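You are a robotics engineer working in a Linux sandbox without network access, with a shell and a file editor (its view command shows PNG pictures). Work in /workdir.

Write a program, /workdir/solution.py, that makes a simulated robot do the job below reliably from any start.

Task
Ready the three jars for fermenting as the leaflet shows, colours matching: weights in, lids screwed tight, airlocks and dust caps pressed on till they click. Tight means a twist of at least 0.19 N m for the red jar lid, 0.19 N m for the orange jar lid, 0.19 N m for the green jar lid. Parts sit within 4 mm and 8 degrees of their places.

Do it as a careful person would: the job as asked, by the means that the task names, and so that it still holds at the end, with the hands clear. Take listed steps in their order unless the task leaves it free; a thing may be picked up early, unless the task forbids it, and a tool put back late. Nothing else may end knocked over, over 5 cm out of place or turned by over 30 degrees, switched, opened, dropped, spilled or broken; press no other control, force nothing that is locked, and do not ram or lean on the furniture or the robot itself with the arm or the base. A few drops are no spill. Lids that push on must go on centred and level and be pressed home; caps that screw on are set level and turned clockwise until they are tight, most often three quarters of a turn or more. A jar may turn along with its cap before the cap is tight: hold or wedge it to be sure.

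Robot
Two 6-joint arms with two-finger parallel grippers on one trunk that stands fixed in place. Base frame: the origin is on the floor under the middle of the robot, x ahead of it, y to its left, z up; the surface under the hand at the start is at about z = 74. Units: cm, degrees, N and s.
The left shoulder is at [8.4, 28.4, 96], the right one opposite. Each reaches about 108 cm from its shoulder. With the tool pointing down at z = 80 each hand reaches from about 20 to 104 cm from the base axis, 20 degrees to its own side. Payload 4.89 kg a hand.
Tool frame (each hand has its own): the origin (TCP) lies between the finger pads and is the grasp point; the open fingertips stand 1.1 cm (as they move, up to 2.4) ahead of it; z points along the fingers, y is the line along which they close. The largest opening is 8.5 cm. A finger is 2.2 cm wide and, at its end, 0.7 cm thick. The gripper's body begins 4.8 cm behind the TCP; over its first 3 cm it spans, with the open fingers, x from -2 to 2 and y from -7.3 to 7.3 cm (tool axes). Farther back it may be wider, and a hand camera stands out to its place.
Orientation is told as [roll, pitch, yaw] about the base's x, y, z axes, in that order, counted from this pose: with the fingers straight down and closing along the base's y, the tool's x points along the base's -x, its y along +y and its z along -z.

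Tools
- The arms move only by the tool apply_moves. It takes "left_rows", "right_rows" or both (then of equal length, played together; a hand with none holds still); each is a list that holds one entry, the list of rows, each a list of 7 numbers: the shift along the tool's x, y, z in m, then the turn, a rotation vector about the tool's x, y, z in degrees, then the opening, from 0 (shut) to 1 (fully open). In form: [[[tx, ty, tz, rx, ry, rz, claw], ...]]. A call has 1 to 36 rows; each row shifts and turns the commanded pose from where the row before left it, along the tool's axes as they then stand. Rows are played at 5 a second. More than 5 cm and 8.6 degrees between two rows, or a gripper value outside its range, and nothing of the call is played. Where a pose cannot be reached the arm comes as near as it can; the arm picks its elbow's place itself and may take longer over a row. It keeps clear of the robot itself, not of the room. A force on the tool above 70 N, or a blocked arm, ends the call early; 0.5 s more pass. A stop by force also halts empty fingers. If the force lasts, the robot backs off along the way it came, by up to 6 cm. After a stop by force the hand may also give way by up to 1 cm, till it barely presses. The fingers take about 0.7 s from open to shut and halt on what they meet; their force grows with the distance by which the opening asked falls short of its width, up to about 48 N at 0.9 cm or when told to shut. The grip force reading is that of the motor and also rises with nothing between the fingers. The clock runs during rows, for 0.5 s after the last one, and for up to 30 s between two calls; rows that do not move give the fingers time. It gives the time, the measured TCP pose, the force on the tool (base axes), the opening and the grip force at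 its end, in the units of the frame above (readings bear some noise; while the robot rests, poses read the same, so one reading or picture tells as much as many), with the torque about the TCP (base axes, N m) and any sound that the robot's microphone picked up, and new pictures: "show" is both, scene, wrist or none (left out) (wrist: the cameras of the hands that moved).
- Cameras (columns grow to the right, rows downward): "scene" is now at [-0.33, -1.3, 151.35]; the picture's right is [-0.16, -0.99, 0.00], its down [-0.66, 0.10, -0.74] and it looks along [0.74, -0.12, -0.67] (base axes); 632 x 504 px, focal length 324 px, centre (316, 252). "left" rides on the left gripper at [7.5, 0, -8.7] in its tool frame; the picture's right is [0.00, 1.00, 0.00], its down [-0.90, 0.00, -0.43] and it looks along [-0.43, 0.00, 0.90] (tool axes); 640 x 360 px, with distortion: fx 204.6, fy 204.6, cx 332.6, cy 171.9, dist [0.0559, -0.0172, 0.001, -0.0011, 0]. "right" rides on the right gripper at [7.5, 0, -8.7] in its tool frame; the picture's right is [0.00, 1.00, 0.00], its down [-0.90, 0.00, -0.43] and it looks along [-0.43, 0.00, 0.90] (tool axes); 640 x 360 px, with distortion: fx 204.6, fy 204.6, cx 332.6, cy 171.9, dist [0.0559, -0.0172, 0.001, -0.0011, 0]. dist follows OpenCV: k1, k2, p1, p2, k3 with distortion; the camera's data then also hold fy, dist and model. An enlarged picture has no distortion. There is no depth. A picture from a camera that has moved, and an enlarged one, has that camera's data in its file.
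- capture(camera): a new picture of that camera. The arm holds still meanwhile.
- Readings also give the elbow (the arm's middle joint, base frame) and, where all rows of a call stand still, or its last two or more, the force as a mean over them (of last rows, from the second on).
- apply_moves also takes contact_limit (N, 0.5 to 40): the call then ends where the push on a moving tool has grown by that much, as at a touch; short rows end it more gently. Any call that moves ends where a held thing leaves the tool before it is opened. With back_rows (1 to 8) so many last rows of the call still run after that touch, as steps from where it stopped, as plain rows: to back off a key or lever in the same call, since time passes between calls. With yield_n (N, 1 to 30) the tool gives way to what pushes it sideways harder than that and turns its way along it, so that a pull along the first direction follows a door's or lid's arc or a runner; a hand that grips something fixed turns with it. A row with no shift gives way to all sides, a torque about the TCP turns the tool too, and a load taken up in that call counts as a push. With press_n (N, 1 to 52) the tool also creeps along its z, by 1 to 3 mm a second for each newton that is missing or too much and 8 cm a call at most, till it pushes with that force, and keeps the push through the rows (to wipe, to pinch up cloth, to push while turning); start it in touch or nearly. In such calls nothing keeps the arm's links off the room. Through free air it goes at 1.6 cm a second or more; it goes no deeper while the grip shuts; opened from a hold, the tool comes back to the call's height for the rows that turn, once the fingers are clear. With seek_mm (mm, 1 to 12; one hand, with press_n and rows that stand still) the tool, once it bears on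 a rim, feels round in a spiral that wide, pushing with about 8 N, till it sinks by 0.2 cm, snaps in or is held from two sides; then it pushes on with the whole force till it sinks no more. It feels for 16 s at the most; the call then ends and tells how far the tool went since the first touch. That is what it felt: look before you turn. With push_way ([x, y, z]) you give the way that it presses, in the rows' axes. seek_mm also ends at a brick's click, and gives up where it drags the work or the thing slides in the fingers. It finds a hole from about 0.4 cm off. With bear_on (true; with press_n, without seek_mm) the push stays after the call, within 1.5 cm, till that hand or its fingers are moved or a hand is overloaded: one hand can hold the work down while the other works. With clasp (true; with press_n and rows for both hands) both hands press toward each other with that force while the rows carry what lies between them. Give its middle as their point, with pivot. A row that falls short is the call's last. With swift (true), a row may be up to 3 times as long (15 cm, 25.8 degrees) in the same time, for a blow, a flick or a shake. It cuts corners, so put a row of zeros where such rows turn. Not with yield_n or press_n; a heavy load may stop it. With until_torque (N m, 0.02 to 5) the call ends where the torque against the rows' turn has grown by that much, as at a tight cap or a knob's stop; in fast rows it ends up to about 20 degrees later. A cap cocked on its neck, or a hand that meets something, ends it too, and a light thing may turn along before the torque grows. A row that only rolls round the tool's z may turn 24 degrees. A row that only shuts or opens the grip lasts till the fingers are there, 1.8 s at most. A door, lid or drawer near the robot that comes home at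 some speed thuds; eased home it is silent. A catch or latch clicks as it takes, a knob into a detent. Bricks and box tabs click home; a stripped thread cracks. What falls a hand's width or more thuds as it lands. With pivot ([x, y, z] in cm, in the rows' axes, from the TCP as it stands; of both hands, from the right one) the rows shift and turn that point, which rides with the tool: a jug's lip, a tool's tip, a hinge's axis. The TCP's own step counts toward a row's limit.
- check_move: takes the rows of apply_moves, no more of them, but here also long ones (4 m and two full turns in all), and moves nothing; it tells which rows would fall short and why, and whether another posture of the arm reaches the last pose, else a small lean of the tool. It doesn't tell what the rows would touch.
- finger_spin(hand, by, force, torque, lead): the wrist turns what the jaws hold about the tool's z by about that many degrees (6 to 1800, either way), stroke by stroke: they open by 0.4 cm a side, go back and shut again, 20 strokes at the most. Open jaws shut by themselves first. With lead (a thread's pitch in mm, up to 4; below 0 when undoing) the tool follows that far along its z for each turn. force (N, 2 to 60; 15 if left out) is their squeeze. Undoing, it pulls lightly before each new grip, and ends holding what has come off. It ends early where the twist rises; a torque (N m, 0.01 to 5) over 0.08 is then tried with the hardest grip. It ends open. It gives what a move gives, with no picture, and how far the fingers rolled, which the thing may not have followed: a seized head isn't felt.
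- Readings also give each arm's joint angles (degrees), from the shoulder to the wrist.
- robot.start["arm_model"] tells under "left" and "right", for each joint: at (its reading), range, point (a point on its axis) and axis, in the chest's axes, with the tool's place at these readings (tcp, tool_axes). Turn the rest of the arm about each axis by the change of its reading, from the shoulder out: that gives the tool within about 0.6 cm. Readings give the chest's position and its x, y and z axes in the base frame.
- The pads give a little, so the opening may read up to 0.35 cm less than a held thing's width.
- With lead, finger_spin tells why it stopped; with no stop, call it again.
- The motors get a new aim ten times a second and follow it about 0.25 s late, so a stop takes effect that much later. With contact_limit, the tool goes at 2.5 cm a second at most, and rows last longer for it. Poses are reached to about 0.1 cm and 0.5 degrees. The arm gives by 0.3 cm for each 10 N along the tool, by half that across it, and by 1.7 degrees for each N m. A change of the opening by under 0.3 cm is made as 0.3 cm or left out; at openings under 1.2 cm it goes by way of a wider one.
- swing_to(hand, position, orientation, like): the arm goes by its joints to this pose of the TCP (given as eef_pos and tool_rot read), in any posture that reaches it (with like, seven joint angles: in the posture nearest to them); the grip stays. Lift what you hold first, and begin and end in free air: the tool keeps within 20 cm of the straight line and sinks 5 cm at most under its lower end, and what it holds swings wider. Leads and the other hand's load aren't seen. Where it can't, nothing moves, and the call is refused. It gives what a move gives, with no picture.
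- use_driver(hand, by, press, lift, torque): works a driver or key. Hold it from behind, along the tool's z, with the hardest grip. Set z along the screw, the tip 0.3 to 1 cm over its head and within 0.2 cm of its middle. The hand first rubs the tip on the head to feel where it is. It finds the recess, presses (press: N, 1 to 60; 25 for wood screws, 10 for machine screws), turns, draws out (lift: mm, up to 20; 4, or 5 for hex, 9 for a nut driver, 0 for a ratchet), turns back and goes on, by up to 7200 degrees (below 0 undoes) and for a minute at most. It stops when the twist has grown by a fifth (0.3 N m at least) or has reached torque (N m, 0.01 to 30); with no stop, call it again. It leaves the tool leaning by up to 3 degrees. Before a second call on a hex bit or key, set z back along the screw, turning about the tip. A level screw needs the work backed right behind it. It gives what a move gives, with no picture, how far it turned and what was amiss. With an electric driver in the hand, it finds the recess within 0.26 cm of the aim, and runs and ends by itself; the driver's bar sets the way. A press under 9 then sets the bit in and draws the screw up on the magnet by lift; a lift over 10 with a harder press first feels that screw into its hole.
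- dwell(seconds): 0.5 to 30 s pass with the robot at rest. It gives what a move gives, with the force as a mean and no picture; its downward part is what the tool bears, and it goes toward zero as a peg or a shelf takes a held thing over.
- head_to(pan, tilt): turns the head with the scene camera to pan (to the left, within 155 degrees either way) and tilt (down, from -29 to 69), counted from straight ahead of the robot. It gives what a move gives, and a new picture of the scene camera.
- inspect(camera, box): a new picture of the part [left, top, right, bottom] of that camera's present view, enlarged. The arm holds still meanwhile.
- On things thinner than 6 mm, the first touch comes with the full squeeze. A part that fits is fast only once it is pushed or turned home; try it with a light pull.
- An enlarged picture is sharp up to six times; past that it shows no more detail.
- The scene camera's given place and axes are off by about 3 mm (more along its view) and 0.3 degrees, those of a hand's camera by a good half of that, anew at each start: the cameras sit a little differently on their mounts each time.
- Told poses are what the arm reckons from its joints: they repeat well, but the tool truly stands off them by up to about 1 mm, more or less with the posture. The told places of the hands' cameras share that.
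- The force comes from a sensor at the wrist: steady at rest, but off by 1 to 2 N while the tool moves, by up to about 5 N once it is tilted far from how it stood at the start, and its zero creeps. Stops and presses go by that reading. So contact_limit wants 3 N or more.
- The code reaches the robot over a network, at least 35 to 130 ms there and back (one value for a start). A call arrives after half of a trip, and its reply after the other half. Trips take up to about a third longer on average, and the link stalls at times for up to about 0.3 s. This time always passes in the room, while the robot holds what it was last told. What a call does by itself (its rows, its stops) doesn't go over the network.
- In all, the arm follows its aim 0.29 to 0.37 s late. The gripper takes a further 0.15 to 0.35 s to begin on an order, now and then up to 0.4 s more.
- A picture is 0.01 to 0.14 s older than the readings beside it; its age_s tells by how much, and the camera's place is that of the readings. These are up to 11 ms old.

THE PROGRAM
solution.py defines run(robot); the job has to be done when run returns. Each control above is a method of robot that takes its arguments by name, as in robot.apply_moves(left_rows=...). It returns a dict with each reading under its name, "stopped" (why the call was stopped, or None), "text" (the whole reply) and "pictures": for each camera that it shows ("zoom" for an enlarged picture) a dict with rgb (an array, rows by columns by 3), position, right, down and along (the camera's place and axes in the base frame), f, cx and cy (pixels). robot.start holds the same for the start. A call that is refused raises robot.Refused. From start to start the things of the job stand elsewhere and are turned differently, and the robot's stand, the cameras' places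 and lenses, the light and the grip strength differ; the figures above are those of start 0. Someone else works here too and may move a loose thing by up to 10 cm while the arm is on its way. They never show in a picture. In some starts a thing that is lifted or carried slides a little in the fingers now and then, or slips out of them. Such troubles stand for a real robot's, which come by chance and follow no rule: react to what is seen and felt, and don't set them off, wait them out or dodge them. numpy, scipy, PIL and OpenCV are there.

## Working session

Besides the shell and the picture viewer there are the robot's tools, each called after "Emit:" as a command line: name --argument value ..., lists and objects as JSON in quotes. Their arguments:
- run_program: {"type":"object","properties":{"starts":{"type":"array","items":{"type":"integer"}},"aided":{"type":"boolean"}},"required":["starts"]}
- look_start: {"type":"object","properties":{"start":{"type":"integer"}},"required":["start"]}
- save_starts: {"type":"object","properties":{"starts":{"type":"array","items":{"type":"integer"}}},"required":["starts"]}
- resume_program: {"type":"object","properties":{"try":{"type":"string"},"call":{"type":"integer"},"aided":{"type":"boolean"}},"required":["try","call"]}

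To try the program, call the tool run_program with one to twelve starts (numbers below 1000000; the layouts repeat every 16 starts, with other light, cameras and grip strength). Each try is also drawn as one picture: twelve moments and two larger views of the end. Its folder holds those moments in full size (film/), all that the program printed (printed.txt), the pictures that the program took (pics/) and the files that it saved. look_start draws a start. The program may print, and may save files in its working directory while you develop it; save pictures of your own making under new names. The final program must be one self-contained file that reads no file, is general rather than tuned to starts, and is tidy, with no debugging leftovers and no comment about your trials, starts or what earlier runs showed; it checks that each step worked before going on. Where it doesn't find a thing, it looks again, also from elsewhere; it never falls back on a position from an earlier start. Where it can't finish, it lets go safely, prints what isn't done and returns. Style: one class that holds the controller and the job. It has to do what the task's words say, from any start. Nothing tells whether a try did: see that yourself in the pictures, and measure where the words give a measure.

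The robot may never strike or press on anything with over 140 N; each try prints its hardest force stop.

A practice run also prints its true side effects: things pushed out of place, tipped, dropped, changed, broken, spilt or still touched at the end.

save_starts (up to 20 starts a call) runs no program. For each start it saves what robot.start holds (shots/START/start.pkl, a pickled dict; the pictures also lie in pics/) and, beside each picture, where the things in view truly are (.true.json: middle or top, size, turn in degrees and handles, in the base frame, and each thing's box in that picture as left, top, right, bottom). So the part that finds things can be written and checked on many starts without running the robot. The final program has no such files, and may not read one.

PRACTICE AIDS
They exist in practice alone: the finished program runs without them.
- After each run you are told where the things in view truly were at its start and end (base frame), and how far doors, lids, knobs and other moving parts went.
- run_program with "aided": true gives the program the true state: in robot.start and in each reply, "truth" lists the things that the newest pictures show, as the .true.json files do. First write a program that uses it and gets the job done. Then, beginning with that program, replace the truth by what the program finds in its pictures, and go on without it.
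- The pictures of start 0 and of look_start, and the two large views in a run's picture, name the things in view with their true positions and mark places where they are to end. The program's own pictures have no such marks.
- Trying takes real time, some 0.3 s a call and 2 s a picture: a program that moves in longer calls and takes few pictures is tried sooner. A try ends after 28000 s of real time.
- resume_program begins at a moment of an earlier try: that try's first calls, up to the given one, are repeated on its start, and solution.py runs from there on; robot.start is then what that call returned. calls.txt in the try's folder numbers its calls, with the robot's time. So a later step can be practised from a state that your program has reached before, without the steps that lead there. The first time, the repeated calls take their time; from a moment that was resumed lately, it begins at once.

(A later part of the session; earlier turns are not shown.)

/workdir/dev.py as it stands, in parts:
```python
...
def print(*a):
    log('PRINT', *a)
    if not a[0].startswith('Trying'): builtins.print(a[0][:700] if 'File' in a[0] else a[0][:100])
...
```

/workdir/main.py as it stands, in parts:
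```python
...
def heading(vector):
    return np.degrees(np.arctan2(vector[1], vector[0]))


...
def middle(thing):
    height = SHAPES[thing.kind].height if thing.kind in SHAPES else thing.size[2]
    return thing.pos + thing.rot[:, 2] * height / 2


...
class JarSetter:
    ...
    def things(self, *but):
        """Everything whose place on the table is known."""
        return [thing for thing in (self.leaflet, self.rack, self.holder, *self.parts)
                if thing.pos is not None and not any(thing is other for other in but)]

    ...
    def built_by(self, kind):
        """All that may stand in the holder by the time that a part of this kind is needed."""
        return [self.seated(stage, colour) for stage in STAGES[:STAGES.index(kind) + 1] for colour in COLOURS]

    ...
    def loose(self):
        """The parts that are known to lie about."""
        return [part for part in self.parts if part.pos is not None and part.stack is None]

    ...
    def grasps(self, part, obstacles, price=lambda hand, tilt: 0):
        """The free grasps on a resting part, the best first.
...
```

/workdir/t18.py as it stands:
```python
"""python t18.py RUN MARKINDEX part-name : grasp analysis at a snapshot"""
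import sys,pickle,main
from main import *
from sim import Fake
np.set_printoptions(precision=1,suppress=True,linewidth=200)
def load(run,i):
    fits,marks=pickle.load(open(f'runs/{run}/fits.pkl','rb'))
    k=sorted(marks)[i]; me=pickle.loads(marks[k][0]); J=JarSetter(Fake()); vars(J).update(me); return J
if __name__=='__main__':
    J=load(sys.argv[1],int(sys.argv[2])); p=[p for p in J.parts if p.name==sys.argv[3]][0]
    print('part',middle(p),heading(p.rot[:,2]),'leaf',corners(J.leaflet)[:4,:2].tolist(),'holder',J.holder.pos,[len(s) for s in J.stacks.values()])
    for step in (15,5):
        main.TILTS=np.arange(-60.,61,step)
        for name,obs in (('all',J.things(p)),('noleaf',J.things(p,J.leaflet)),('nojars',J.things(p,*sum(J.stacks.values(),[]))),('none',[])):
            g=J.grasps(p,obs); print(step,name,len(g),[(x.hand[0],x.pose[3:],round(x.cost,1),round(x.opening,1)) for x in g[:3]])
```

Emit:
run_program --starts '[148,149,150,151,152,153,154,155,156,157,158,159]' --aided true

```text
start 148: the program ran to its end; ended at 671 s after 334 calls; force stops 0; side effects: none; picture: runs/040_start148/film.png
truly, at the start (base frame, cm): jar holder middle [87.8, -12.9, 75.4], turned 102.0 degrees; radish jar middle [87.0, 10.5, 79.2], turned 140.0 degrees; pickling weight middle [70.2, -11.0, 75.1], turned -144.0 degrees; carrot jar middle [93.6, 33.5, 79.2], turned 8.0 degrees; pickling weight middle [68.1, 2.1, 75.1], turned 22.0 degrees; bean jar middle [77.8, 30.1, 79.2], turned 74.0 degrees; pickling weight middle [69.1, 20.9, 75.1], turned -96.0 degrees; red jar lid middle [71.4, -48.3, 74.9], turned 122.0 degrees; red airlock middle [99.3, -41.7, 75.6], turned -133.0 degrees; red dust cap middle [70.4, -17.9, 74.7], turned 167.0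 degrees; orange jar lid middle [70.2, -35.2, 74.9], turned -35.0 degrees; orange airlock middle [91.9, -58.2, 75.6], turned 145.0 degrees; orange dust cap middle [66.9, -27.1, 74.7], turned -88.0 degrees; green jar lid middle [82.5, -54.1, 74.9], turned 102.0 degrees; green airlock middle [96.6, -49.6, 75.6], turned -14.0 degrees; green dust cap middle [81.3, -35.0, 74.7], turned 2.0 degrees
truly, at the end (base frame, cm): jar holder middle [87.9, -12.8, 75.4], turned 101.0 degrees; radish jar middle [89.7, -21.0, 80.0], turned 96.0 degrees; pickling weight middle [86.4, -4.3, 83.5], turned 97.0 degrees; carrot jar middle [88.0, -12.6, 80.0], turned -65.0 degrees; pickling weight middle [89.8, -21.0, 83.5], turned -39.0 degrees; bean jar middle [86.3, -4.3, 80.0], turned 30.0 degrees; pickling weight middle [88.1, -12.5, 83.5], turned -141.0 degrees; red jar lid middle [89.7, -21.0, 85.0], turned -24.0 degrees; red airlock middle [89.7, -21.0, 88.5], turned 180.0 degrees; red dust cap middle [89.7, -21.0, 91.7], turned 91.0 degrees; orange jar lid middle [88.0, -12.6, 85.0], turned -153.0 degrees; orange airlock middle [88.0, -12.6, 88.5], turned -180.0 degrees; orange dust cap middle [88.0, -12.6, 91.7], turned 152.0 degrees; green jar lid middle [86.3, -4.3, 85.0], turned 90.0 degrees; green airlock middle [86.3, -4.3, 88.5], turned -170.0 degrees; green dust cap middle [86.3, -4.3, 91.7], turned -118.0 degrees
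real 770s cpu 21s mishaps 0 slips 0 {'red': 'jwlac', 'orange': 'jwlac', 'green': 'jwlac'}

start 149: the program ran to its end; ended at 755 s after 367 calls; force stops 0; side effects: none; picture: runs/040_start149/film.png
truly, at the start (base frame, cm): jar holder middle [86.3, -16.3, 75.4], turned -89.0 degrees; radish jar middle [70.2, -10.4, 79.2], turned -38.0 degrees; pickling weight middle [97.6, -2.9, 75.1], turned 13.0 degrees; carrot jar middle [69.2, 3.6, 79.2], turned -105.0 degrees; pickling weight middle [82.8, 11.2, 75.1], turned -138.0 degrees; bean jar middle [75.6, 23.7, 79.2], turned -176.0 degrees; pickling weight middle [91.6, 25.7, 75.1], turned 135.0 degrees; red jar lid middle [97.8, -39.9, 74.9], turned 64.0 degrees; red airlock middle [76.6, -52.8, 75.6], turned 147.0 degrees; red dust cap middle [73.7, -21.5, 74.7], turned 29.0 degrees; orange jar lid middle [68.0, -44.0, 74.9], turned -42.0 degrees; orange airlock middle [99.4, -49.8, 75.6], turned 115.0 degrees; orange dust cap middle [66.4, -21.1, 74.7], turned 39.0 degrees; green jar lid middle [82.0, -39.2, 74.9], turned -94.0 degrees; green airlock middle [71.9, -30.3, 75.6], turned -78.0 degrees; green dust cap middle [95.8, -27.6, 74.7], turned 158.0 degrees
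truly, at the end (base frame, cm): jar holder middle [86.5, -16.3, 75.4], turned -90.0 degrees; radish jar middle [86.6, -7.6, 80.0], turned -61.0 degrees; pickling weight middle [86.5, -7.7, 83.5], turned -101.0 degrees; carrot jar middle [86.6, -16.1, 80.0], turned -144.0 degrees; pickling weight middle [86.7, -24.6, 83.5], turned -154.0 degrees; bean jar middle [86.7, -24.6, 80.0], turned 63.0 degrees; pickling weight middle [86.6, -16.1, 83.5], turned 95.0 degrees; red jar lid middle [86.6, -7.6, 85.0], turned -6.0 degrees; red airlock middle [86.6, -7.6, 88.5], turned -180.0 degrees; red dust cap middle [86.6, -7.6, 91.7], turned -91.0 degrees; orange jar lid middle [86.6, -16.1, 85.0], turned -126.0 degrees; orange airlock middle [86.6, -16.1, 88.5], turned 180.0 degrees; orange dust cap middle [86.6, -16.1, 91.7], turned 9.0 degrees; green jar lid middle [86.7, -24.6, 85.0], turned 122.0 degrees; green airlock middle [86.7, -24.6, 88.5], turned -180.0 degrees; green dust cap middle [86.7, -24.6, 91.7], turned 128.0 degrees
real 846s cpu 25s mishaps 0 slips 0 {'red': 'jwlac', 'orange': 'jwlac', 'green': 'jwlac'}

start 150: the program ran to its end; ended at 761 s after 391 calls; force stops 0; side effects: none; picture: runs/040_start150/film.png
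truly, at the start (base frame, cm): jar holder middle [91.6, -5.1, 75.4], turned -92.0 degrees; radish jar middle [94.7, 28.4, 79.2], turned -12.0 degrees; pickling weight middle [81.4, 20.3, 75.1], turned -7.0 degrees; carrot jar middle [94.0, 18.5, 79.2], turned -9.0 degrees; pickling weight middle [67.7, 38.0, 75.1], turned -167.0 degrees; bean jar middle [76.6, 12.7, 79.2], turned 144.0 degrees; pickling weight middle [73.0, 27.5, 75.1], turned 41.0 degrees; red jar lid middle [77.6, -10.7, 74.9], turned 152.0 degrees; red airlock middle [82.3, -35.5, 75.6], turned 95.0 degrees; red dust cap middle [86.3, 13.5, 74.7], turned 138.0 degrees; orange jar lid middle [74.2, -39.0, 74.9], turned -105.0 degrees; orange airlock middle [74.3, -50.9, 75.6], turned 156.0 degrees; orange dust cap middle [70.1, -1.5, 74.7], turned 96.0 degrees; green jar lid middle [83.5, -51.1, 74.9], turned 95.0 degrees; green airlock middle [96.9, -37.8, 75.6], turned 73.0 degrees; green dust cap middle [82.6, -1.5, 74.7], turned -90.0 degrees
truly, at the end (base frame, cm): jar holder middle [87.7, -6.7, 75.4], turned -73.0 degrees; radish jar middle [85.4, 1.5, 80.0], turned -28.0 degrees; pickling weight middle [87.8, -6.4, 83.5], turned -142.0 degrees; carrot jar middle [87.8, -6.5, 80.0], turned -112.0 degrees; pickling weight middle [85.4, 1.5, 83.5], turned -107.0 degrees; bean jar middle [90.3, -14.6, 80.0], turned 54.0 degrees; pickling weight middle [90.3, -14.6, 83.5], turned -64.0 degrees; red jar lid middle [85.4, 1.5, 85.0], turned 123.0 degrees; red airlock middle [85.4, 1.5, 88.5], turned 179.0 degrees; red dust cap middle [85.4, 1.5, 91.7], turned 168.0 degrees; orange jar lid middle [87.8, -6.5, 85.0], turned 38.0 degrees; orange airlock middle [87.8, -6.5, 88.5], turned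 -146.0 degrees; orange dust cap middle [87.8, -6.5, 91.7], turned 97.0 degrees; green jar lid middle [90.3, -14.6, 85.0], turned -82.0 degrees; green airlock middle [90.3, -14.6, 88.5], turned -160.0 degrees; green dust cap middle [90.3, -14.6, 91.7], turned 150.0 degrees
real 836s cpu 32s mishaps 0 slips 0 {'red': 'jwlac', 'orange': 'jwlac', 'green': 'jwlac'}

start 151: the program ran to its end; ended at 748 s after 361 calls; force stops 0; side effects: none; picture: runs/040_start151/film.png
truly, at the start (base frame, cm): jar holder middle [90.2, -7.0, 75.4], turned 89.0 degrees; radish jar middle [87.1, 44.3, 79.2], turned 86.0 degrees; pickling weight middle [79.4, -8.9, 75.1], turned -88.0 degrees; carrot jar middle [76.7, 22.7, 79.2], turned 179.0 degrees; pickling weight middle [77.3, -1.5, 75.1], turned 7.0 degrees; bean jar middle [73.5, 13.7, 79.2], turned -136.0 degrees; pickling weight middle [77.3, 4.8, 75.1], turned 6.0 degrees; red jar lid middle [70.3, -47.4, 74.9], turned 32.0 degrees; red airlock middle [96.0, -27.0, 75.6], turned 79.0 degrees; red dust cap middle [69.2, -26.3, 74.7], turned -29.0 degrees; orange jar lid middle [78.3, -25.5, 74.9], turned 143.0 degrees; orange airlock middle [82.9, -48.9, 75.6], turned 93.0 degrees; orange dust cap middle [69.5, -8.8, 74.7], turned -145.0 degrees; green jar lid middle [101.4, -42.7, 74.9], turned 82.0 degrees; green airlock middle [69.2, -34.4, 75.6], turned -172.0 degrees; green dust cap middle [86.4, 17.6, 74.7], turned -121.0 degrees
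truly, at the end (base frame, cm): jar holder middle [86.9, -6.5, 75.4], turned 101.0 degrees; radish jar middle [88.6, -14.7, 80.0], turned 13.0 degrees; pickling weight middle [87.1, -6.4, 83.5], turned 147.0 degrees; carrot jar middle [87.0, -6.3, 80.0], turned 70.0 degrees; pickling weight middle [88.6, -14.6, 83.5], turned -52.0 degrees; bean jar middle [85.5, 1.8, 80.0], turned -124.0 degrees; pickling weight middle [85.5, 1.9, 83.5], turned 32.0 degrees; red jar lid middle [88.6, -14.7, 85.0], turned -115.0 degrees; red airlock middle [88.6, -14.7, 88.5], turned -174.0 degrees; red dust cap middle [88.6, -14.7, 91.7], turned -118.0 degrees; orange jar lid middle [87.0, -6.3, 85.0], turned 179.0 degrees; orange airlock middle [87.0, -6.3, 88.5], turned -164.0 degrees; orange dust cap middle [87.0, -6.3, 91.7], turned 86.0 degrees; green jar lid middle [85.5, 1.8, 85.0], turned 24.0 degrees; green airlock middle [85.5, 1.8, 88.5], turned 180.0 degrees; green dust cap middle [85.5, 1.8, 91.7], turned -121.0 degrees
real 819s cpu 33s mishaps 0 slips 0 {'red': 'jwlac', 'orange': 'jwlac', 'green': 'jwlac'}

start 152: the program ran to its end; ended at 761 s after 363 calls; force stops 0; side effects: none; picture: runs/040_start152/film.png
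truly, at the start (base frame, cm): jar holder middle [86.9, -3.3, 75.4], turned -88.0 degrees; radish jar middle [77.1, 2.7, 79.2], turned 2.0 degrees; pickling weight middle [88.7, 19.7, 75.1], turned -46.0 degrees; carrot jar middle [94.5, 43.0, 79.2], turned -33.0 degrees; pickling weight middle [98.4, 8.1, 75.1], turned 57.0 degrees; bean jar middle [76.3, 11.3, 79.2], turned 149.0 degrees; pickling weight middle [78.0, 32.0, 75.1], turned 21.0 degrees; red jar lid middle [91.1, -50.2, 74.9], turned -70.0 degrees; red airlock middle [97.2, -4.9, 75.6], turned 110.0 degrees; red dust cap middle [66.0, -18.3, 74.7], turned -60.0 degrees; orange jar lid middle [78.4, -27.2, 74.9], turned 51.0 degrees; orange airlock middle [99.2, -32.5, 75.6], turned 126.0 degrees; orange dust cap middle [66.7, -28.8, 74.7], turned -17.0 degrees; green jar lid middle [98.0, -19.9, 74.9], turned -117.0 degrees; green airlock middle [77.4, -16.1, 75.6], turned 67.0 degrees; green dust cap middle [69.2, -0.3, 74.7], turned 73.0 degrees
truly, at the end (base frame, cm): jar holder middle [86.6, -4.7, 75.4], turned -83.0 degrees; radish jar middle [85.7, 3.7, 80.0], turned 48.0 degrees; pickling weight middle [87.9, -13.1, 83.5], turned -133.0 degrees; carrot jar middle [86.8, -4.6, 80.0], turned -97.0 degrees; pickling weight middle [86.9, -4.5, 83.5], turned -36.0 degrees; bean jar middle [87.8, -13.0, 80.0], turned 167.0 degrees; pickling weight middle [85.7, 3.9, 83.5], turned 79.0 degrees; red jar lid middle [85.7, 3.7, 85.0], turned -45.0 degrees; red airlock middle [97.2, -4.9, 75.6], turned 110.0 degrees; red dust cap middle [66.0, -18.3, 74.7], turned -60.0 degrees; orange jar lid middle [86.8, -4.6, 85.0], turned -150.0 degrees; orange airlock middle [86.8, -4.6, 88.5], turned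 -180.0 degrees; orange dust cap middle [66.7, -28.8, 74.7], turned -17.0 degrees; green jar lid middle [87.8, -13.0, 85.0], turned 55.0 degrees; green airlock middle [87.8, -13.0, 88.5], turned -155.0 degrees; green dust cap middle [69.2, -0.3, 74.7], turned 73.0 degrees
Giving up: no hand can get at the red airlock. Not done: red cap, orange cap, green cap, red airlock
real 817s cpu 35s mishaps 13 slips 0 {'red': 'jwl', 'orange': 'jwla', 'green': 'jwla'}

start 153: the program ran to its end; ended at 647 s after 338 calls; force stops 0; side effects: none; picture: runs/040_start153/film.png
truly, at the start (base frame, cm): jar holder middle [83.2, -23.9, 75.4], turned -86.0 degrees; radish jar middle [102.5, 5.3, 79.2], turned -95.0 degrees; pickling weight middle [70.2, -1.6, 75.1], turned 61.0 degrees; carrot jar middle [79.7, 9.2, 79.2], turned 86.0 degrees; pickling weight middle [70.0, -21.3, 75.1], turned -16.0 degrees; bean jar middle [92.3, -0.6, 79.2], turned -157.0 degrees; pickling weight middle [83.4, 18.0, 75.1], turned -20.0 degrees; red jar lid middle [82.6, -56.4, 74.9], turned -176.0 degrees; red airlock middle [104.5, -45.3, 75.6], turned -143.0 degrees; red dust cap middle [76.8, -5.5, 74.7], turned -176.0 degrees; orange jar lid middle [80.3, -69.3, 74.9], turned 137.0 degrees; orange airlock middle [72.6, -34.1, 75.6], turned 95.0 degrees; orange dust cap middle [97.6, -37.5, 74.7], turned 69.0 degrees; green jar lid middle [69.9, -43.9, 74.9], turned -28.0 degrees; green airlock middle [95.1, -23.7, 75.6], turned 83.0 degrees; green dust cap middle [65.9, -28.5, 74.7], turned -177.0 degrees
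truly, at the end (base frame, cm): jar holder middle [83.4, -23.8, 75.4], turned -86.0 degrees; radish jar middle [82.9, -15.2, 80.0], turned -160.0 degrees; pickling weight middle [83.5, -23.7, 83.5], turned 50.0 degrees; carrot jar middle [83.5, -23.7, 80.0], turned 74.0 degrees; pickling weight middle [84.2, -32.1, 83.5], turned -45.0 degrees; bean jar middle [84.1, -32.1, 80.0], turned 84.0 degrees; pickling weight middle [82.9, -15.2, 83.5], turned -39.0 degrees; red jar lid middle [82.9, -15.2, 85.0], turned 135.0 degrees; red airlock middle [82.9, -15.2, 88.5], turned 180.0 degrees; red dust cap middle [82.9, -15.2, 91.7], turned -147.0 degrees; orange jar lid middle [83.5, -23.7, 85.0], turned 10.0 degrees; orange airlock middle [83.5, -23.7, 88.5], turned -165.0 degrees; orange dust cap middle [83.5, -23.7, 91.7], turned 25.0 degrees; green jar lid middle [84.1, -32.1, 85.0], turned 148.0 degrees; green airlock middle [84.1, -32.1, 88.5], turned -171.0 degrees; green dust cap middle [84.1, -32.1, 91.7], turned -177.0 degrees
real 756s cpu 22s mishaps 0 slips 0 {'red': 'jwlac', 'orange': 'jwlac', 'green': 'jwlac'}

start 154: the program ran to its end; ended at 756 s after 401 calls; force stops 0; side effects: none; picture: runs/040_start154/film.png
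truly, at the start (base frame, cm): jar holder middle [85.6, -4.4, 75.4], turned -89.0 degrees; radish jar middle [81.5, 31.9, 79.2], turned 137.0 degrees; pickling weight middle [66.7, -1.7, 75.1], turned 55.0 degrees; carrot jar middle [70.6, 19.7, 79.2], turned 125.0 degrees; pickling weight middle [100.0, 25.3, 75.1], turned -119.0 degrees; bean jar middle [86.3, 19.6, 79.2], turned -73.0 degrees; pickling weight middle [66.4, 8.5, 75.1], turned -94.0 degrees; red jar lid middle [70.8, -48.8, 74.9], turned -91.0 degrees; red airlock middle [81.4, -26.3, 75.6], turned 110.0 degrees; red dust cap middle [66.5, -12.4, 74.7], turned -152.0 degrees; orange jar lid middle [97.6, 2.6, 74.9], turned 111.0 degrees; orange airlock middle [68.0, -31.6, 75.6], turned 170.0 degrees; orange dust cap middle [69.3, -22.7, 74.7], turned -103.0 degrees; green jar lid middle [79.1, -41.4, 74.9], turned 176.0 degrees; green airlock middle [75.8, -6.1, 75.6], turned -9.0 degrees; green dust cap middle [94.7, -17.5, 74.7], turned -133.0 degrees
truly, at the end (base frame, cm): jar holder middle [85.8, -4.4, 75.4], turned -89.0 degrees; radish jar middle [85.8, 4.1, 80.0], turned 174.0 degrees; pickling weight middle [86.0, -12.7, 83.5], turned 33.0 degrees; carrot jar middle [85.9, -4.3, 80.0], turned 9.0 degrees; pickling weight middle [85.9, -4.3, 83.5], turned 125.0 degrees; bean jar middle [86.0, -12.7, 80.0], turned -80.0 degrees; pickling weight middle [85.7, 4.1, 83.5], turned -42.0 degrees; red jar lid middle [85.8, 4.1, 85.0], turned -159.0 degrees; red airlock middle [85.8, 4.1, 88.5], turned 179.0 degrees; red dust cap middle [85.8, 4.1, 91.7], turned -47.0 degrees; orange jar lid middle [85.9, -4.3, 85.0], turned 95.0 degrees; orange airlock middle [85.9, -4.3, 88.5], turned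 -180.0 degrees; orange dust cap middle [85.9, -4.3, 91.7], turned 152.0 degrees; green jar lid middle [86.0, -12.7, 85.0], turned 21.0 degrees; green airlock middle [86.0, -12.7, 88.5], turned 174.0 degrees; green dust cap middle [86.0, -12.7, 91.7], turned 152.0 degrees
real 838s cpu 30s mishaps 2 slips 0 {'red': 'jwlac', 'orange': 'jwlac', 'green': 'jwlac'}

start 155: the program ran to its end; ended at 654 s after 336 calls; force stops 0; side effects: none; picture: runs/040_start155/film.png
truly, at the start (base frame, cm): jar holder middle [89.7, -0.7, 75.4], turned -129.0 degrees; radish jar middle [66.7, 18.2, 79.2], turned -73.0 degrees; pickling weight middle [72.2, 7.1, 75.1], turned -92.0 degrees; carrot jar middle [74.8, 36.8, 79.2], turned -101.0 degrees; pickling weight middle [82.9, 24.2, 75.1], turned 2.0 degrees; bean jar middle [96.4, 26.1, 79.2], turned -108.0 degrees; pickling weight middle [94.3, 43.2, 75.1], turned 22.0 degrees; red jar lid middle [79.7, -27.9, 74.9], turned -114.0 degrees; red airlock middle [72.3, -44.5, 75.6], turned 75.0 degrees; red dust cap middle [80.9, 16.9, 74.7], turned -87.0 degrees; orange jar lid middle [103.4, -35.8, 74.9], turned -120.0 degrees; orange airlock middle [92.3, -32.2, 78.1], turned -85.0 degrees; orange dust cap middle [80.1, -40.9, 74.7], turned 157.0 degrees; green jar lid middle [72.0, -54.2, 74.9], turned 158.0 degrees; green airlock middle [91.1, -49.3, 75.6], turned 122.0 degrees; green dust cap middle [70.4, -19.9, 74.7], turned -39.0 degrees
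truly, at the end (base frame, cm): jar holder middle [84.3, 0.8, 75.4], turned -117.0 degrees; radish jar middle [88.3, 8.2, 80.0], turned -8.0 degrees; pickling weight middle [80.6, -6.7, 83.5], turned -109.0 degrees; carrot jar middle [84.4, 1.0, 80.0], turned -73.0 degrees; pickling weight middle [88.3, 8.1, 83.5], turned 67.0 degrees; bean jar middle [80.5, -6.6, 80.0], turned 129.0 degrees; pickling weight middle [84.5, 0.9, 83.5], turned 109.0 degrees; red jar lid middle [88.3, 8.2, 85.0], turned 31.0 degrees; red airlock middle [88.3, 8.2, 88.5], turned 150.0 degrees; red dust cap middle [88.3, 8.2, 91.7], turned -87.0 degrees; orange jar lid middle [84.4, 1.0, 85.0], turned 121.0 degrees; orange airlock middle [84.4, 1.0, 88.5], turned -85.0 degrees; orange dust cap middle [84.4, 1.0, 91.7], turned 157.0 degrees; green jar lid middle [80.5, -6.6, 85.0], turned 10.0 degrees; green airlock middle [80.5, -6.6, 88.5], turned -180.0 degrees; green dust cap middle [80.5, -6.6, 91.7], turned -39.0 degrees
real 749s cpu 23s mishaps 0 slips 0 {'red': 'jwlac', 'orange': 'jwlac', 'green': 'jwlac'}

start 156: the program ran to its end; ended at 752 s after 373 calls; force stops 0; side effects: none; picture: runs/040_start156/film.png
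truly, at the start (base frame, cm): jar holder middle [87.0, -15.0, 75.4], turned -90.0 degrees; radish jar middle [74.1, 3.4, 79.2], turned 61.0 degrees; pickling weight middle [66.9, -5.3, 75.1], turned 100.0 degrees; carrot jar middle [85.3, 3.0, 79.2], turned 104.0 degrees; pickling weight middle [94.8, 2.9, 75.1], turned 2.0 degrees; bean jar middle [74.8, 13.1, 79.2], turned 149.0 degrees; pickling weight middle [84.1, 21.6, 75.1], turned 96.0 degrees; red jar lid middle [79.2, -44.2, 74.9], turned -110.0 degrees; red airlock middle [72.4, -32.9, 75.6], turned 178.0 degrees; red dust cap middle [98.7, -10.8, 74.7], turned -12.0 degrees; orange jar lid middle [74.7, -19.9, 74.9], turned 164.0 degrees; orange airlock middle [97.8, -46.9, 75.6], turned -155.0 degrees; orange dust cap middle [96.6, -22.5, 74.7], turned -65.0 degrees; green jar lid middle [66.3, -23.3, 74.9], turned -172.0 degrees; green airlock middle [69.3, -43.3, 75.6], turned -16.0 degrees; green dust cap middle [73.9, -8.1, 74.7], turned 104.0 degrees
truly, at the end (base frame, cm): jar holder middle [87.2, -15.0, 75.4], turned -90.0 degrees; radish jar middle [87.3, -6.3, 80.0], turned 163.0 degrees; pickling weight middle [87.3, -23.3, 83.5], turned 75.0 degrees; carrot jar middle [87.3, -14.9, 80.0], turned 148.0 degrees; pickling weight middle [87.4, -6.4, 83.5], turned -120.0 degrees; bean jar middle [87.3, -23.3, 80.0], turned 79.0 degrees; pickling weight middle [87.4, -14.8, 83.5], turned 69.0 degrees; red jar lid middle [87.3, -6.3, 85.0], turned -92.0 degrees; red airlock middle [87.3, -6.3, 88.5], turned -180.0 degrees; red dust cap middle [87.3, -6.3, 91.7], turned -13.0 degrees; orange jar lid middle [87.3, -14.9, 85.0], turned 85.0 degrees; orange airlock middle [87.3, -14.9, 88.5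], turned -178.0 degrees; orange dust cap middle [87.3, -14.9, 91.7], turned -110.0 degrees; green jar lid middle [87.3, -23.3, 85.0], turned 34.0 degrees; green airlock middle [87.3, -23.3, 88.5], turned -180.0 degrees; green dust cap middle [87.3, -23.3, 91.7], turned 104.0 degrees
real 821s cpu 28s mishaps 1 slips 0 {'red': 'jwlac', 'orange': 'jwlac', 'green': 'jwlac'}

start 157: the program ran to its end; ended at 690 s after 344 calls; force stops 0; side effects: none; picture: runs/040_start157/film.png
truly, at the start (base frame, cm): jar holder middle [87.0, -15.0, 75.4], turned -90.0 degrees; radish jar middle [94.8, 16.1, 79.2], turned 21.0 degrees; pickling weight middle [71.7, -2.9, 75.1], turned -136.0 degrees; carrot jar middle [72.3, 20.4, 79.2], turned -8.0 degrees; pickling weight middle [82.3, 5.8, 75.1], turned -87.0 degrees; bean jar middle [85.9, 14.6, 79.2], turned -124.0 degrees; pickling weight middle [74.0, 32.2, 75.1], turned 16.0 degrees; red jar lid middle [90.3, -57.1, 74.9], turned -5.0 degrees; red airlock middle [105.8, -53.9, 75.6], turned 169.0 degrees; red dust cap middle [67.7, -32.2, 74.7], turned 180.0 degrees; orange jar lid middle [75.7, -30.6, 74.9], turned 119.0 degrees; orange airlock middle [70.3, -41.0, 75.6], turned 84.0 degrees; orange dust cap middle [77.1, -16.3, 74.7], turned 75.0 degrees; green jar lid middle [82.3, -45.3, 74.9], turned -27.0 degrees; green airlock middle [96.4, -18.1, 75.6], turned -44.0 degrees; green dust cap middle [68.7, -10.9, 74.7], turned 159.0 degrees
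truly, at the end (base frame, cm): jar holder middle [87.2, -15.0, 75.4], turned -90.0 degrees; radish jar middle [87.3, -6.3, 80.0], turned -19.0 degrees; pickling weight middle [87.3, -23.3, 83.5], turned -170.0 degrees; carrot jar middle [87.3, -14.8, 80.0], turned -43.0 degrees; pickling weight middle [87.4, -14.8, 83.5], turned -121.0 degrees; bean jar middle [87.3, -23.3, 80.0], turned -99.0 degrees; pickling weight middle [87.4, -6.4, 83.5], turned -158.0 degrees; red jar lid middle [87.3, -6.3, 85.0], turned -15.0 degrees; red airlock middle [87.3, -6.3, 88.5], turned -174.0 degrees; red dust cap middle [87.3, -6.3, 91.7], turned 89.0 degrees; orange jar lid middle [87.3, -14.8, 85.0], turned 41.0 degrees; orange airlock middle [87.3, -14.8, 88.5], turned 180.0 degrees; orange dust cap middle [87.3, -14.8, 91.7], turned 45.0 degrees; green jar lid middle [87.3, -23.3, 85.0], turned 171.0 degrees; green airlock middle [87.3, -23.3, 88.5], turned 171.0 degrees; green dust cap middle [87.3, -23.3, 91.7], turned 157.0 degrees
real 778s cpu 27s mishaps 2 slips 0 {'red': 'jwlac', 'orange': 'jwlac', 'green': 'jwlac'}

start 158: the program ran to its end; ended at 665 s after 352 calls; force stops 0; side effects: none; picture: runs/040_start158/film.png
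truly, at the start (base frame, cm): jar holder middle [88.6, -24.0, 75.4], turned -89.0 degrees; radish jar middle [73.6, 10.5, 79.2], turned 37.0 degrees; pickling weight middle [97.8, -35.4, 75.1], turned -64.0 degrees; carrot jar middle [84.3, 2.6, 79.2], turned -136.0 degrees; pickling weight middle [66.9, -9.6, 75.1], turned -75.0 degrees; bean jar middle [76.7, -14.9, 79.2], turned -19.0 degrees; pickling weight middle [93.5, -2.2, 75.1], turned -93.0 degrees; red jar lid middle [67.1, -73.7, 74.9], turned 93.0 degrees; red airlock middle [82.1, -61.3, 75.6], turned -175.0 degrees; red dust cap middle [98.9, -12.0, 74.7], turned 82.0 degrees; orange jar lid middle [82.0, -52.4, 74.9], turned 109.0 degrees; orange airlock middle [67.7, -50.9, 75.6], turned 134.0 degrees; orange dust cap middle [69.4, -38.0, 74.7], turned 127.0 degrees; green jar lid middle [72.1, -63.6, 74.9], turned 1.0 degrees; green airlock middle [68.2, -23.7, 75.6], turned 170.0 degrees; green dust cap middle [68.1, -30.2, 74.7], turned 60.0 degrees
truly, at the end (base frame, cm): jar holder middle [88.8, -24.0, 75.4], turned -90.0 degrees; radish jar middle [88.9, -15.3, 80.0], turned 11.0 degrees; pickling weight middle [89.0, -15.2, 83.5], turned 149.0 degrees; carrot jar middle [89.0, -23.8, 80.0], turned 163.0 degrees; pickling weight middle [89.0, -32.3, 83.5], turned -87.0 degrees; bean jar middle [89.0, -32.3, 80.0], turned -32.0 degrees; red jar lid middle [88.9, -15.3, 85.0], turned 59.0 degrees; red airlock middle [88.9, -15.3, 88.5], turned -180.0 degrees; red dust cap middle [88.9, -15.3, 91.7], turned -83.0 degrees; orange jar lid middle [89.0, -23.8, 85.0], turned -8.0 degrees; orange airlock middle [89.0, -23.8, 88.5], turned -180.0 degrees; orange dust cap middle [89.0, -23.8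, 91.7], turned 82.0 degrees; green jar lid middle [89.0, -32.3, 85.0], turned -142.0 degrees; green airlock middle [89.0, -32.3, 88.5], turned -180.0 degrees; green dust cap middle [89.0, -32.3, 91.7], turned 104.0 degrees
real 746s cpu 24s mishaps 0 slips 0 {'red': 'jwlac', 'orange': 'jwlac', 'green': 'jwlac'}

start 159: the program ran to its end; ended at 812 s after 417 calls; force stops 0; side effects: none; picture: runs/040_start159/film.png
truly, at the start (base frame, cm): jar holder middle [87.0, 5.0, 75.4], turned -90.0 degrees; radish jar middle [82.5, 24.4, 79.2], turned 129.0 degrees; pickling weight middle [68.2, 33.2, 75.1], turned 17.0 degrees; carrot jar middle [92.7, 33.8, 79.2], turned -39.0 degrees; pickling weight middle [71.8, 13.1, 75.1], turned -44.0 degrees; bean jar middle [96.3, 17.6, 79.2], turned -180.0 degrees; pickling weight middle [75.4, 34.1, 75.1], turned 146.0 degrees; red jar lid middle [78.0, -27.9, 74.9], turned -27.0 degrees; red airlock middle [72.7, -15.2, 75.6], turned -124.0 degrees; red dust cap middle [71.2, 21.3, 74.7], turned 2.0 degrees; orange jar lid middle [78.0, -0.4, 74.9], turned -174.0 degrees; orange airlock middle [95.5, -5.9, 75.6], turned -57.0 degrees; orange dust cap middle [72.0, -36.2, 74.7], turned -141.0 degrees; green jar lid middle [68.0, -24.3, 74.9], turned 14.0 degrees; green airlock middle [79.0, -40.1, 75.6], turned -87.0 degrees; green dust cap middle [69.1, 0.7, 74.7], turned -3.0 degrees
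truly, at the end (base frame, cm): jar holder middle [86.2, 4.9, 75.4], turned -90.0 degrees; radish jar middle [86.5, 13.6, 80.0], turned 81.0 degrees; pickling weight middle [86.4, 13.6, 83.5], turned -31.0 degrees; carrot jar middle [86.4, 5.1, 80.0], turned -163.0 degrees; pickling weight middle [86.4, -3.4, 83.5], turned -129.0 degrees; bean jar middle [86.3, -3.4, 80.0], turned 81.0 degrees; pickling weight middle [86.5, 5.1, 83.5], turned -173.0 degrees; red jar lid middle [86.5, 13.6, 85.0], turned 60.0 degrees; red airlock middle [86.5, 13.6, 88.5], turned 179.0 degrees; red dust cap middle [86.5, 13.6, 91.7], turned 62.0 degrees; orange jar lid middle [86.4, 5.1, 85.0], turned -175.0 degrees; orange airlock middle [86.4, 5.1, 88.5], turned 163.0 degrees; orange dust cap middle [86.4, 5.1, 91.7], turned 98.0 degrees; green jar lid middle [86.3, -3.4, 85.0], turned 175.0 degrees; green airlock middle [86.3, -3.4, 88.5], turned 180.0 degrees; green dust cap middle [86.3, -3.4, 91.7], turned -3.0 degrees
real 890s cpu 39s mishaps 0 slips 0 {'red': 'jwlac', 'orange': 'jwlac', 'green': 'jwlac'}
```

```bash
cd /workdir; grep "TAKE\|PRINT\|cam \|ASIDE" runs/040_start152/log.txt | cut -c1-200 | head -24; for i in 0 1 2 -1; do python t18.py 040_start152 $i "red airlock"; done; python - <<'EOF'
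from t18 import *
for i in range(0,14):
    J=load('040_start152',i); p=[p for p in J.parts if p.name=='red airlock'][0]
    if p.pos is None: print(i,'missing'); continue
    fixed=J.things(*J.loose())
    print(i,middle(p),round(heading(p.rot[:,2])),J.holder.pos,[round(min((g.cost for g in J.grasps(p,o)),default=99),1) for o in (fixed,fixed+J.built_by(p.kind))],[len(s) for s in J.stacks.values()])
EOF
```

```text
cam {'scene': array([-0.21, -0.63,  0.  ]), 'left': array([-0.04, -0.04,  0.22]), 'right': array([ 0.32,  0.01, -0.45])} missing []
TAKE green jar [76.38 11.08 79.25] right [ 76.38  11.08  82.42 -60.     0.  ] open 8.3 cost 4.1 direct True
TAKE red jar [77.23  2.64 79.25] left [77.23  2.64 82.42 -0.    0.  ] open 8.3 cost 3.7 direct True
TAKE orange jar [94.42 42.92 79.25] left [93.96 42.92 82.3  -0.   30.  ] open 8.3 cost 9.5 direct True
TAKE first weight [78.11 31.81 75.1 ] left [78.11 31.81 77.95 -0.    0.  ] open 4.2 cost 3.8 direct True
TAKE third weight [88.78 19.62 75.1 ] left [88.78 19.62 77.95  0.    0.  ] open 4.2 cost 14.1 direct False
ASIDE third weight
TAKE third weight [77.55 14.96 75.1 ] right [77.55 14.96 77.95 -0.    0.  ] open 4.2 cost 5.1 direct True
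TAKE second weight [98.55  8.07 75.1 ] left [ 97.82   8.79  77.67 -45.    30.  ] open 4.2 cost 16.0 direct False
ASIDE second weight
TAKE second weight [77.6  14.99 75.1 ] right [77.6  14.99 77.95  0.    0.  ] open 4.2 cost 5.6 direct True
TAKE orange lid [ 78.64 -27.23  74.95] right [ 78.64 -27.23  76.32 -30.     0.  ] open 8.5 cost 4.4 direct True
TAKE green lid [ 98.11 -19.91  74.95] right [ 97.78 -20.    76.35  15.    15.  ] open 8.5 cost 6.5 direct True
TAKE red lid [ 91.34 -50.13  74.95] right [ 91.17 -49.83  76.35 -60.    15.  ] open 8.5 cost 6.6 direct True
TAKE orange airlock [ 99.39 -32.55  75.6 ] right [ 98.37 -31.1   76.69 125.04 -30.  ] open 6.0 cost 7.4 direct True
TAKE green airlock [ 77.61 -16.27  75.6 ] right [ 78.04 -15.21  76.86  67.87   0.  ] open 6.0 cost 15.8 direct False
ASIDE green airlock
TAKE green airlock [ 77.53 -25.01  75.6 ] right [ 79.31 -25.01  76.69  -0.   -30.  ] open 6.0 cost 6.5 direct True
PRINT Trying again: no hand can get at the red airlock.
PRINT Trying again: no hand can get at the red airlock.
PRINT Trying again: no hand can get at the red airlock.
PRINT Trying again: no hand can get at the red airlock.
PRINT Trying again: no hand can get at the red airlock.
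PRINT Trying again: no hand can get at the red airlock.
part [97.4 -5.  75.6] 109.85600432126117 leaf [[121.83847544302613, -22.494980378987265], [124.65682743232509, 21.192132359080638], [108.69002512575462, 22.222185988700666], [105.87167313645566, -21.464926749367237]] holder [86.5 -4.8 74. ] [0, 0, 0]
15 all 16 [('l', array([-60.1,  30. ]), np.float64(8.9), np.float64(6.4)), ('l', array([119.9, -30. ]), np.float64(9.3), np.float64(6.4)), ('l', array([-45.1,  30. ]), np.float64(10.0), np.float64(7.3))]
15 noleaf 16 [('l', array([-60.1,  30. ]), np.float64(8.9), np.float64(6.4)), ('l', array([119.9, -30. ]), np.float64(9.3), np.float64(6.4)), ('l', array([-45.1,  30. ]), np.float64(10.0), np.float64(7.3))]
15 nojars 16 [('l', array([-60.1,  30. ]), np.float64(8.9), np.float64(6.4)), ('l', array([119.9, -30. ]), np.float64(9.3), np.float64(6.4)), ('l', array([-45.1,  30. ]), np.float64(10.0), np.float64(7.3))]
15 none 33 [('l', array([-70.1,  45. ]), np.float64(5.4), np.float64(6.0)), ('l', array([109.9, -45. ]), np.float64(5.7), np.float64(6.0)), ('l', array([-60.1,  45. ]), np.float64(6.8), np.float64(6.4))]
5 all 49 [('l', array([-70.1,  40. ]), np.float64(8.3), np.float64(6.0)), ('l', array([-60.1,  35. ]), np.float64(8.5), np.float64(6.4)), ('l', array([109.9, -40. ]), np.float64(8.5), np.float64(6.0))]
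5 noleaf 49 [('l', array([-70.1,  40. ]), np.float64(8.3), np.float64(6.0)), ('l', array([-60.1,  35. ]), np.float64(8.5), np.float64(6.4)), ('l', array([109.9, -40. ]), np.float64(8.5), np.float64(6.0))]
5 nojars 49 [('l', array([-70.1,  40. ]), np.float64(8.3), np.float64(6.0)), ('l', array([-60.1,  35. ]), np.float64(8.5), np.float64(6.4)), ('l', array([109.9, -40. ]), np.float64(8.5), np.float64(6.0))]
5 none 108 [('l', array([-70.1,  40. ]), np.float64(5.3), np.float64(6.0)), ('l', array([-70.1,  45. ]), np.float64(5.4), np.float64(6.0)), ('l', array([109.9, -40. ]), np.float64(5.6), np.float64(6.0))]
part [97.4 -5.  75.6] 109.85600432126117 leaf [[121.83847544302613, -22.494980378987265], [124.65682743232509, 21.192132359080638], [108.69002512575462, 22.222185988700666], [105.87167313645566, -21.464926749367237]] holder [86.5 -4.8 74. ] [0, 0, 1]
15 all 10 [('l', array([-60.1,  30. ]), np.float64(8.9), np.float64(6.4)), ('l', array([119.9, -30. ]), np.float64(9.3), np.float64(6.4)), ('l', array([-70.1,  45. ]), np.float64(9.9), np.float64(4.1))]
15 noleaf 10 [('l', array([-60.1,  30. ]), np.float64(8.9), np.float64(6.4)), ('l', array([119.9, -30. ]), np.float64(9.3), np.float64(6.4)), ('l', array([-70.1,  45. ]), np.float64(9.9), np.float64(4.1))]
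15 nojars 19 [('l', array([-60.1,  30. ]), np.float64(8.9), np.float64(6.4)), ('l', array([119.9, -30. ]), np.float64(9.3), np.float64(6.4)), ('l', array([-70.1,  45. ]), np.float64(9.9), np.float64(4.1))]
15 none 33 [('l', array([-70.1,  45. ]), np.float64(5.4), np.float64(6.0)), ('l', array([109.9, -45. ]), np.float64(5.7), np.float64(6.0)), ('l', array([-60.1,  45. ]), np.float64(6.8), np.float64(6.4))]
5 all 34 [('l', array([-70.1,  40. ]), np.float64(8.2), np.float64(6.0)), ('l', array([-60.1,  35. ]), np.float64(8.4), np.float64(6.4)), ('l', array([109.9, -40. ]), np.float64(8.5), np.float64(6.0))]
5 noleaf 34 [('l', array([-70.1,  40. ]), np.float64(8.2), np.float64(6.0)), ('l', array([-60.1,  35. ]), np.float64(8.4), np.float64(6.4)), ('l', array([109.9, -40. ]), np.float64(8.5), np.float64(6.0))]
5 nojars 59 [('l', array([-70.1,  40. ]), np.float64(8.2), np.float64(6.0)), ('l', array([-60.1,  35. ]), np.float64(8.4), np.float64(6.4)), ('l', array([109.9, -40. ]), np.float64(8.5), np.float64(6.0))]
5 none 108 [('l', array([-70.1,  40. ]), np.float64(5.3), np.float64(6.0)), ('l', array([-70.1,  45. ]), np.float64(5.4), np.float64(6.0)), ('l', array([109.9, -40. ]), np.float64(5.6), np.float64(6.0))]
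part [97.4 -5.  75.6] 109.85600432126117 leaf [[121.83847544302613, -22.494980378987265], [124.65682743232509, 21.192132359080638], [108.69002512575462, 22.222185988700666], [105.87167313645566, -21.464926749367237]] holder [86.4 -4.8 74. ] [1, 0, 1]
15 all 8 [('l', array([-60.1,  30. ]), np.float64(8.8), np.float64(6.4)), ('l', array([119.9, -30. ]), np.float64(9.2), np.float64(6.4)), ('l', array([-70.1,  45. ]), np.float64(9.9), np.float64(5.0))]
15 noleaf 8 [('l', array([-60.1,  30. ]), np.float64(8.8), np.float64(6.4)), ('l', array([119.9, -30. ]), np.float64(9.2), np.float64(6.4)), ('l', array([-70.1,  45. ]), np.float64(9.9), np.float64(5.0))]
15 nojars 21 [('l', array([-60.1,  30. ]), np.float64(8.8), np.float64(6.4)), ('l', array([119.9, -30. ]), np.float64(9.2), np.float64(6.4)), ('l', array([-70.1,  45. ]), np.float64(9.7), np.float64(4.1))]
15 none 33 [('l', array([-70.1,  45. ]), np.float64(5.4), np.float64(6.0)), ('l', array([109.9, -45. ]), np.float64(5.7), np.float64(6.0)), ('l', array([-60.1,  45. ]), np.float64(6.8), np.float64(6.4))]
5 all 27 [('l', array([-70.1,  40. ]), np.float64(8.1), np.float64(6.0)), ('l', array([-60.1,  35. ]), np.float64(8.3), np.float64(6.4)), ('l', array([109.9, -40. ]), np.float64(8.4), np.float64(6.0))]
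5 noleaf 27 [('l', array([-70.1,  40. ]), np.float64(8.1), np.float64(6.0)), ('l', array([-60.1,  35. ]), np.float64(8.3), np.float64(6.4)), ('l', array([109.9, -40. ]), np.float64(8.4), np.float64(6.0))]
5 nojars 64 [('l', array([-70.1,  40. ]), np.float64(8.1), np.float64(6.0)), ('l', array([-60.1,  35. ]), np.float64(8.3), np.float64(6.4)), ('l', array([109.9, -40. ]), np.float64(8.4), np.float64(6.0))]
5 none 108 [('l', array([-70.1,  40. ]), np.float64(5.3), np.float64(6.0)), ('l', array([-70.1,  45. ]), np.float64(5.4), np.float64(6.0)), ('l', array([109.9, -40. ]), np.float64(5.6), np.float64(6.0))]
part [97.3 -5.1 75.6] 109.49818382358751 leaf [[121.83847544302613, -22.494980378987265], [124.65682743232509, 21.192132359080638], [108.69002512575462, 22.222185988700666], [105.87167313645566, -21.464926749367237]] holder [86.5 -4.8 74. ] [3, 4, 4]
15 all 0 []
15 noleaf 0 []
15 nojars 22 [('l', array([-60.5,  30. ]), np.float64(9.1), np.float64(6.4)), ('l', array([119.5, -30. ]), np.float64(9.5), np.float64(6.4)), ('l', array([-45.5,  30. ]), np.float64(10.2), np.float64(7.3))]
15 none 35 [('l', array([-70.5,  45. ]), np.float64(5.4), np.float64(6.0)), ('l', array([109.5, -45. ]), np.float64(5.7), np.float64(6.0)), ('l', array([-60.5,  45. ]), np.float64(6.8), np.float64(6.4))]
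5 all 2 [('l', array([-70.5,  40. ]), np.float64(11.0), np.float64(5.0)), ('l', array([109.5, -40. ]), np.float64(11.3), np.float64(5.0))]
5 noleaf 2 [('l', array([-70.5,  40. ]), np.float64(11.0), np.float64(5.0)), ('l', array([109.5, -40. ]), np.float64(11.3), np.float64(5.0))]
5 nojars 67 [('l', array([-70.5,  40. ]), np.float64(8.5), np.float64(6.0)), ('l', array([109.5, -40. ]), np.float64(8.7), np.float64(6.0)), ('l', array([-60.5,  35. ]), np.float64(8.8), np.float64(6.4))]
5 none 112 [('l', array([-70.5,  40. ]), np.float64(5.3), np.float64(6.0)), ('l', array([-70.5,  45. ]), np.float64(5.4), np.float64(6.0)), ('l', array([109.5, -40. ]), np.float64(5.6), np.float64(6.0))]
0 [97.4 -5.  75.6] 110 [86.5 -4.8 74. ] [np.float64(8.9), np.float64(12.2)] [0, 0, 0]
1 [97.4 -5.  75.6] 110 [86.5 -4.8 74. ] [np.float64(8.9), np.float64(11.6)] [0, 0, 1]
2 [97.4 -5.  75.6] 110 [86.4 -4.8 74. ] [np.float64(8.8), np.float64(11.9)] [1, 0, 1]
3 [97.4 -5.  75.6] 110 [86.5 -4.8 74. ] [np.float64(10.3), np.float64(11.9)] [1, 1, 1]
4 [97.4 -5.  75.6] 110 [86.5 -4.8 74. ] [np.float64(10.3), np.float64(11.2)] [2, 1, 1]
5 [97.4 -5.  75.6] 110 [86.5 -4.8 74. ] [np.float64(10.3), np.float64(11.2)] [2, 1, 1]
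6 [97.4 -5.  75.6] 110 [86.5 -4.8 74. ] [np.float64(10.3), np.float64(11.2)] [2, 1, 2]
7 [97.4 -5.  75.6] 110 [86.5 -4.8 74. ] [np.float64(10.3), np.float64(11.2)] [2, 1, 2]
8 [97.4 -5.  75.6] 110 [86.5 -4.8 74. ] [np.float64(10.3), np.float64(11.2)] [2, 2, 2]
9 [97.4 -5.  75.6] 110 [86.5 -4.8 74. ] [np.float64(10.3), np.float64(11.2)] [2, 3, 2]
10 [97.4 -5.  75.6] 110 [86.5 -4.8 74. ] [np.float64(10.3), np.float64(11.2)] [2, 3, 2]
11 [97.4 -5.  75.6] 110 [86.5 -4.8 74. ] [np.float64(10.3), np.float64(11.2)] [2, 3, 3]
12 [97.4 -5.  75.6] 110 [86.5 -4.8 74. ] [np.float64(10.3), np.float64(11.2)] [2, 3, 3]
13 [97.4 -5.  75.6] 110 [86.5 -4.8 74. ] [np.float64(12.5), np.float64(12.5)] [3, 3, 3]
```

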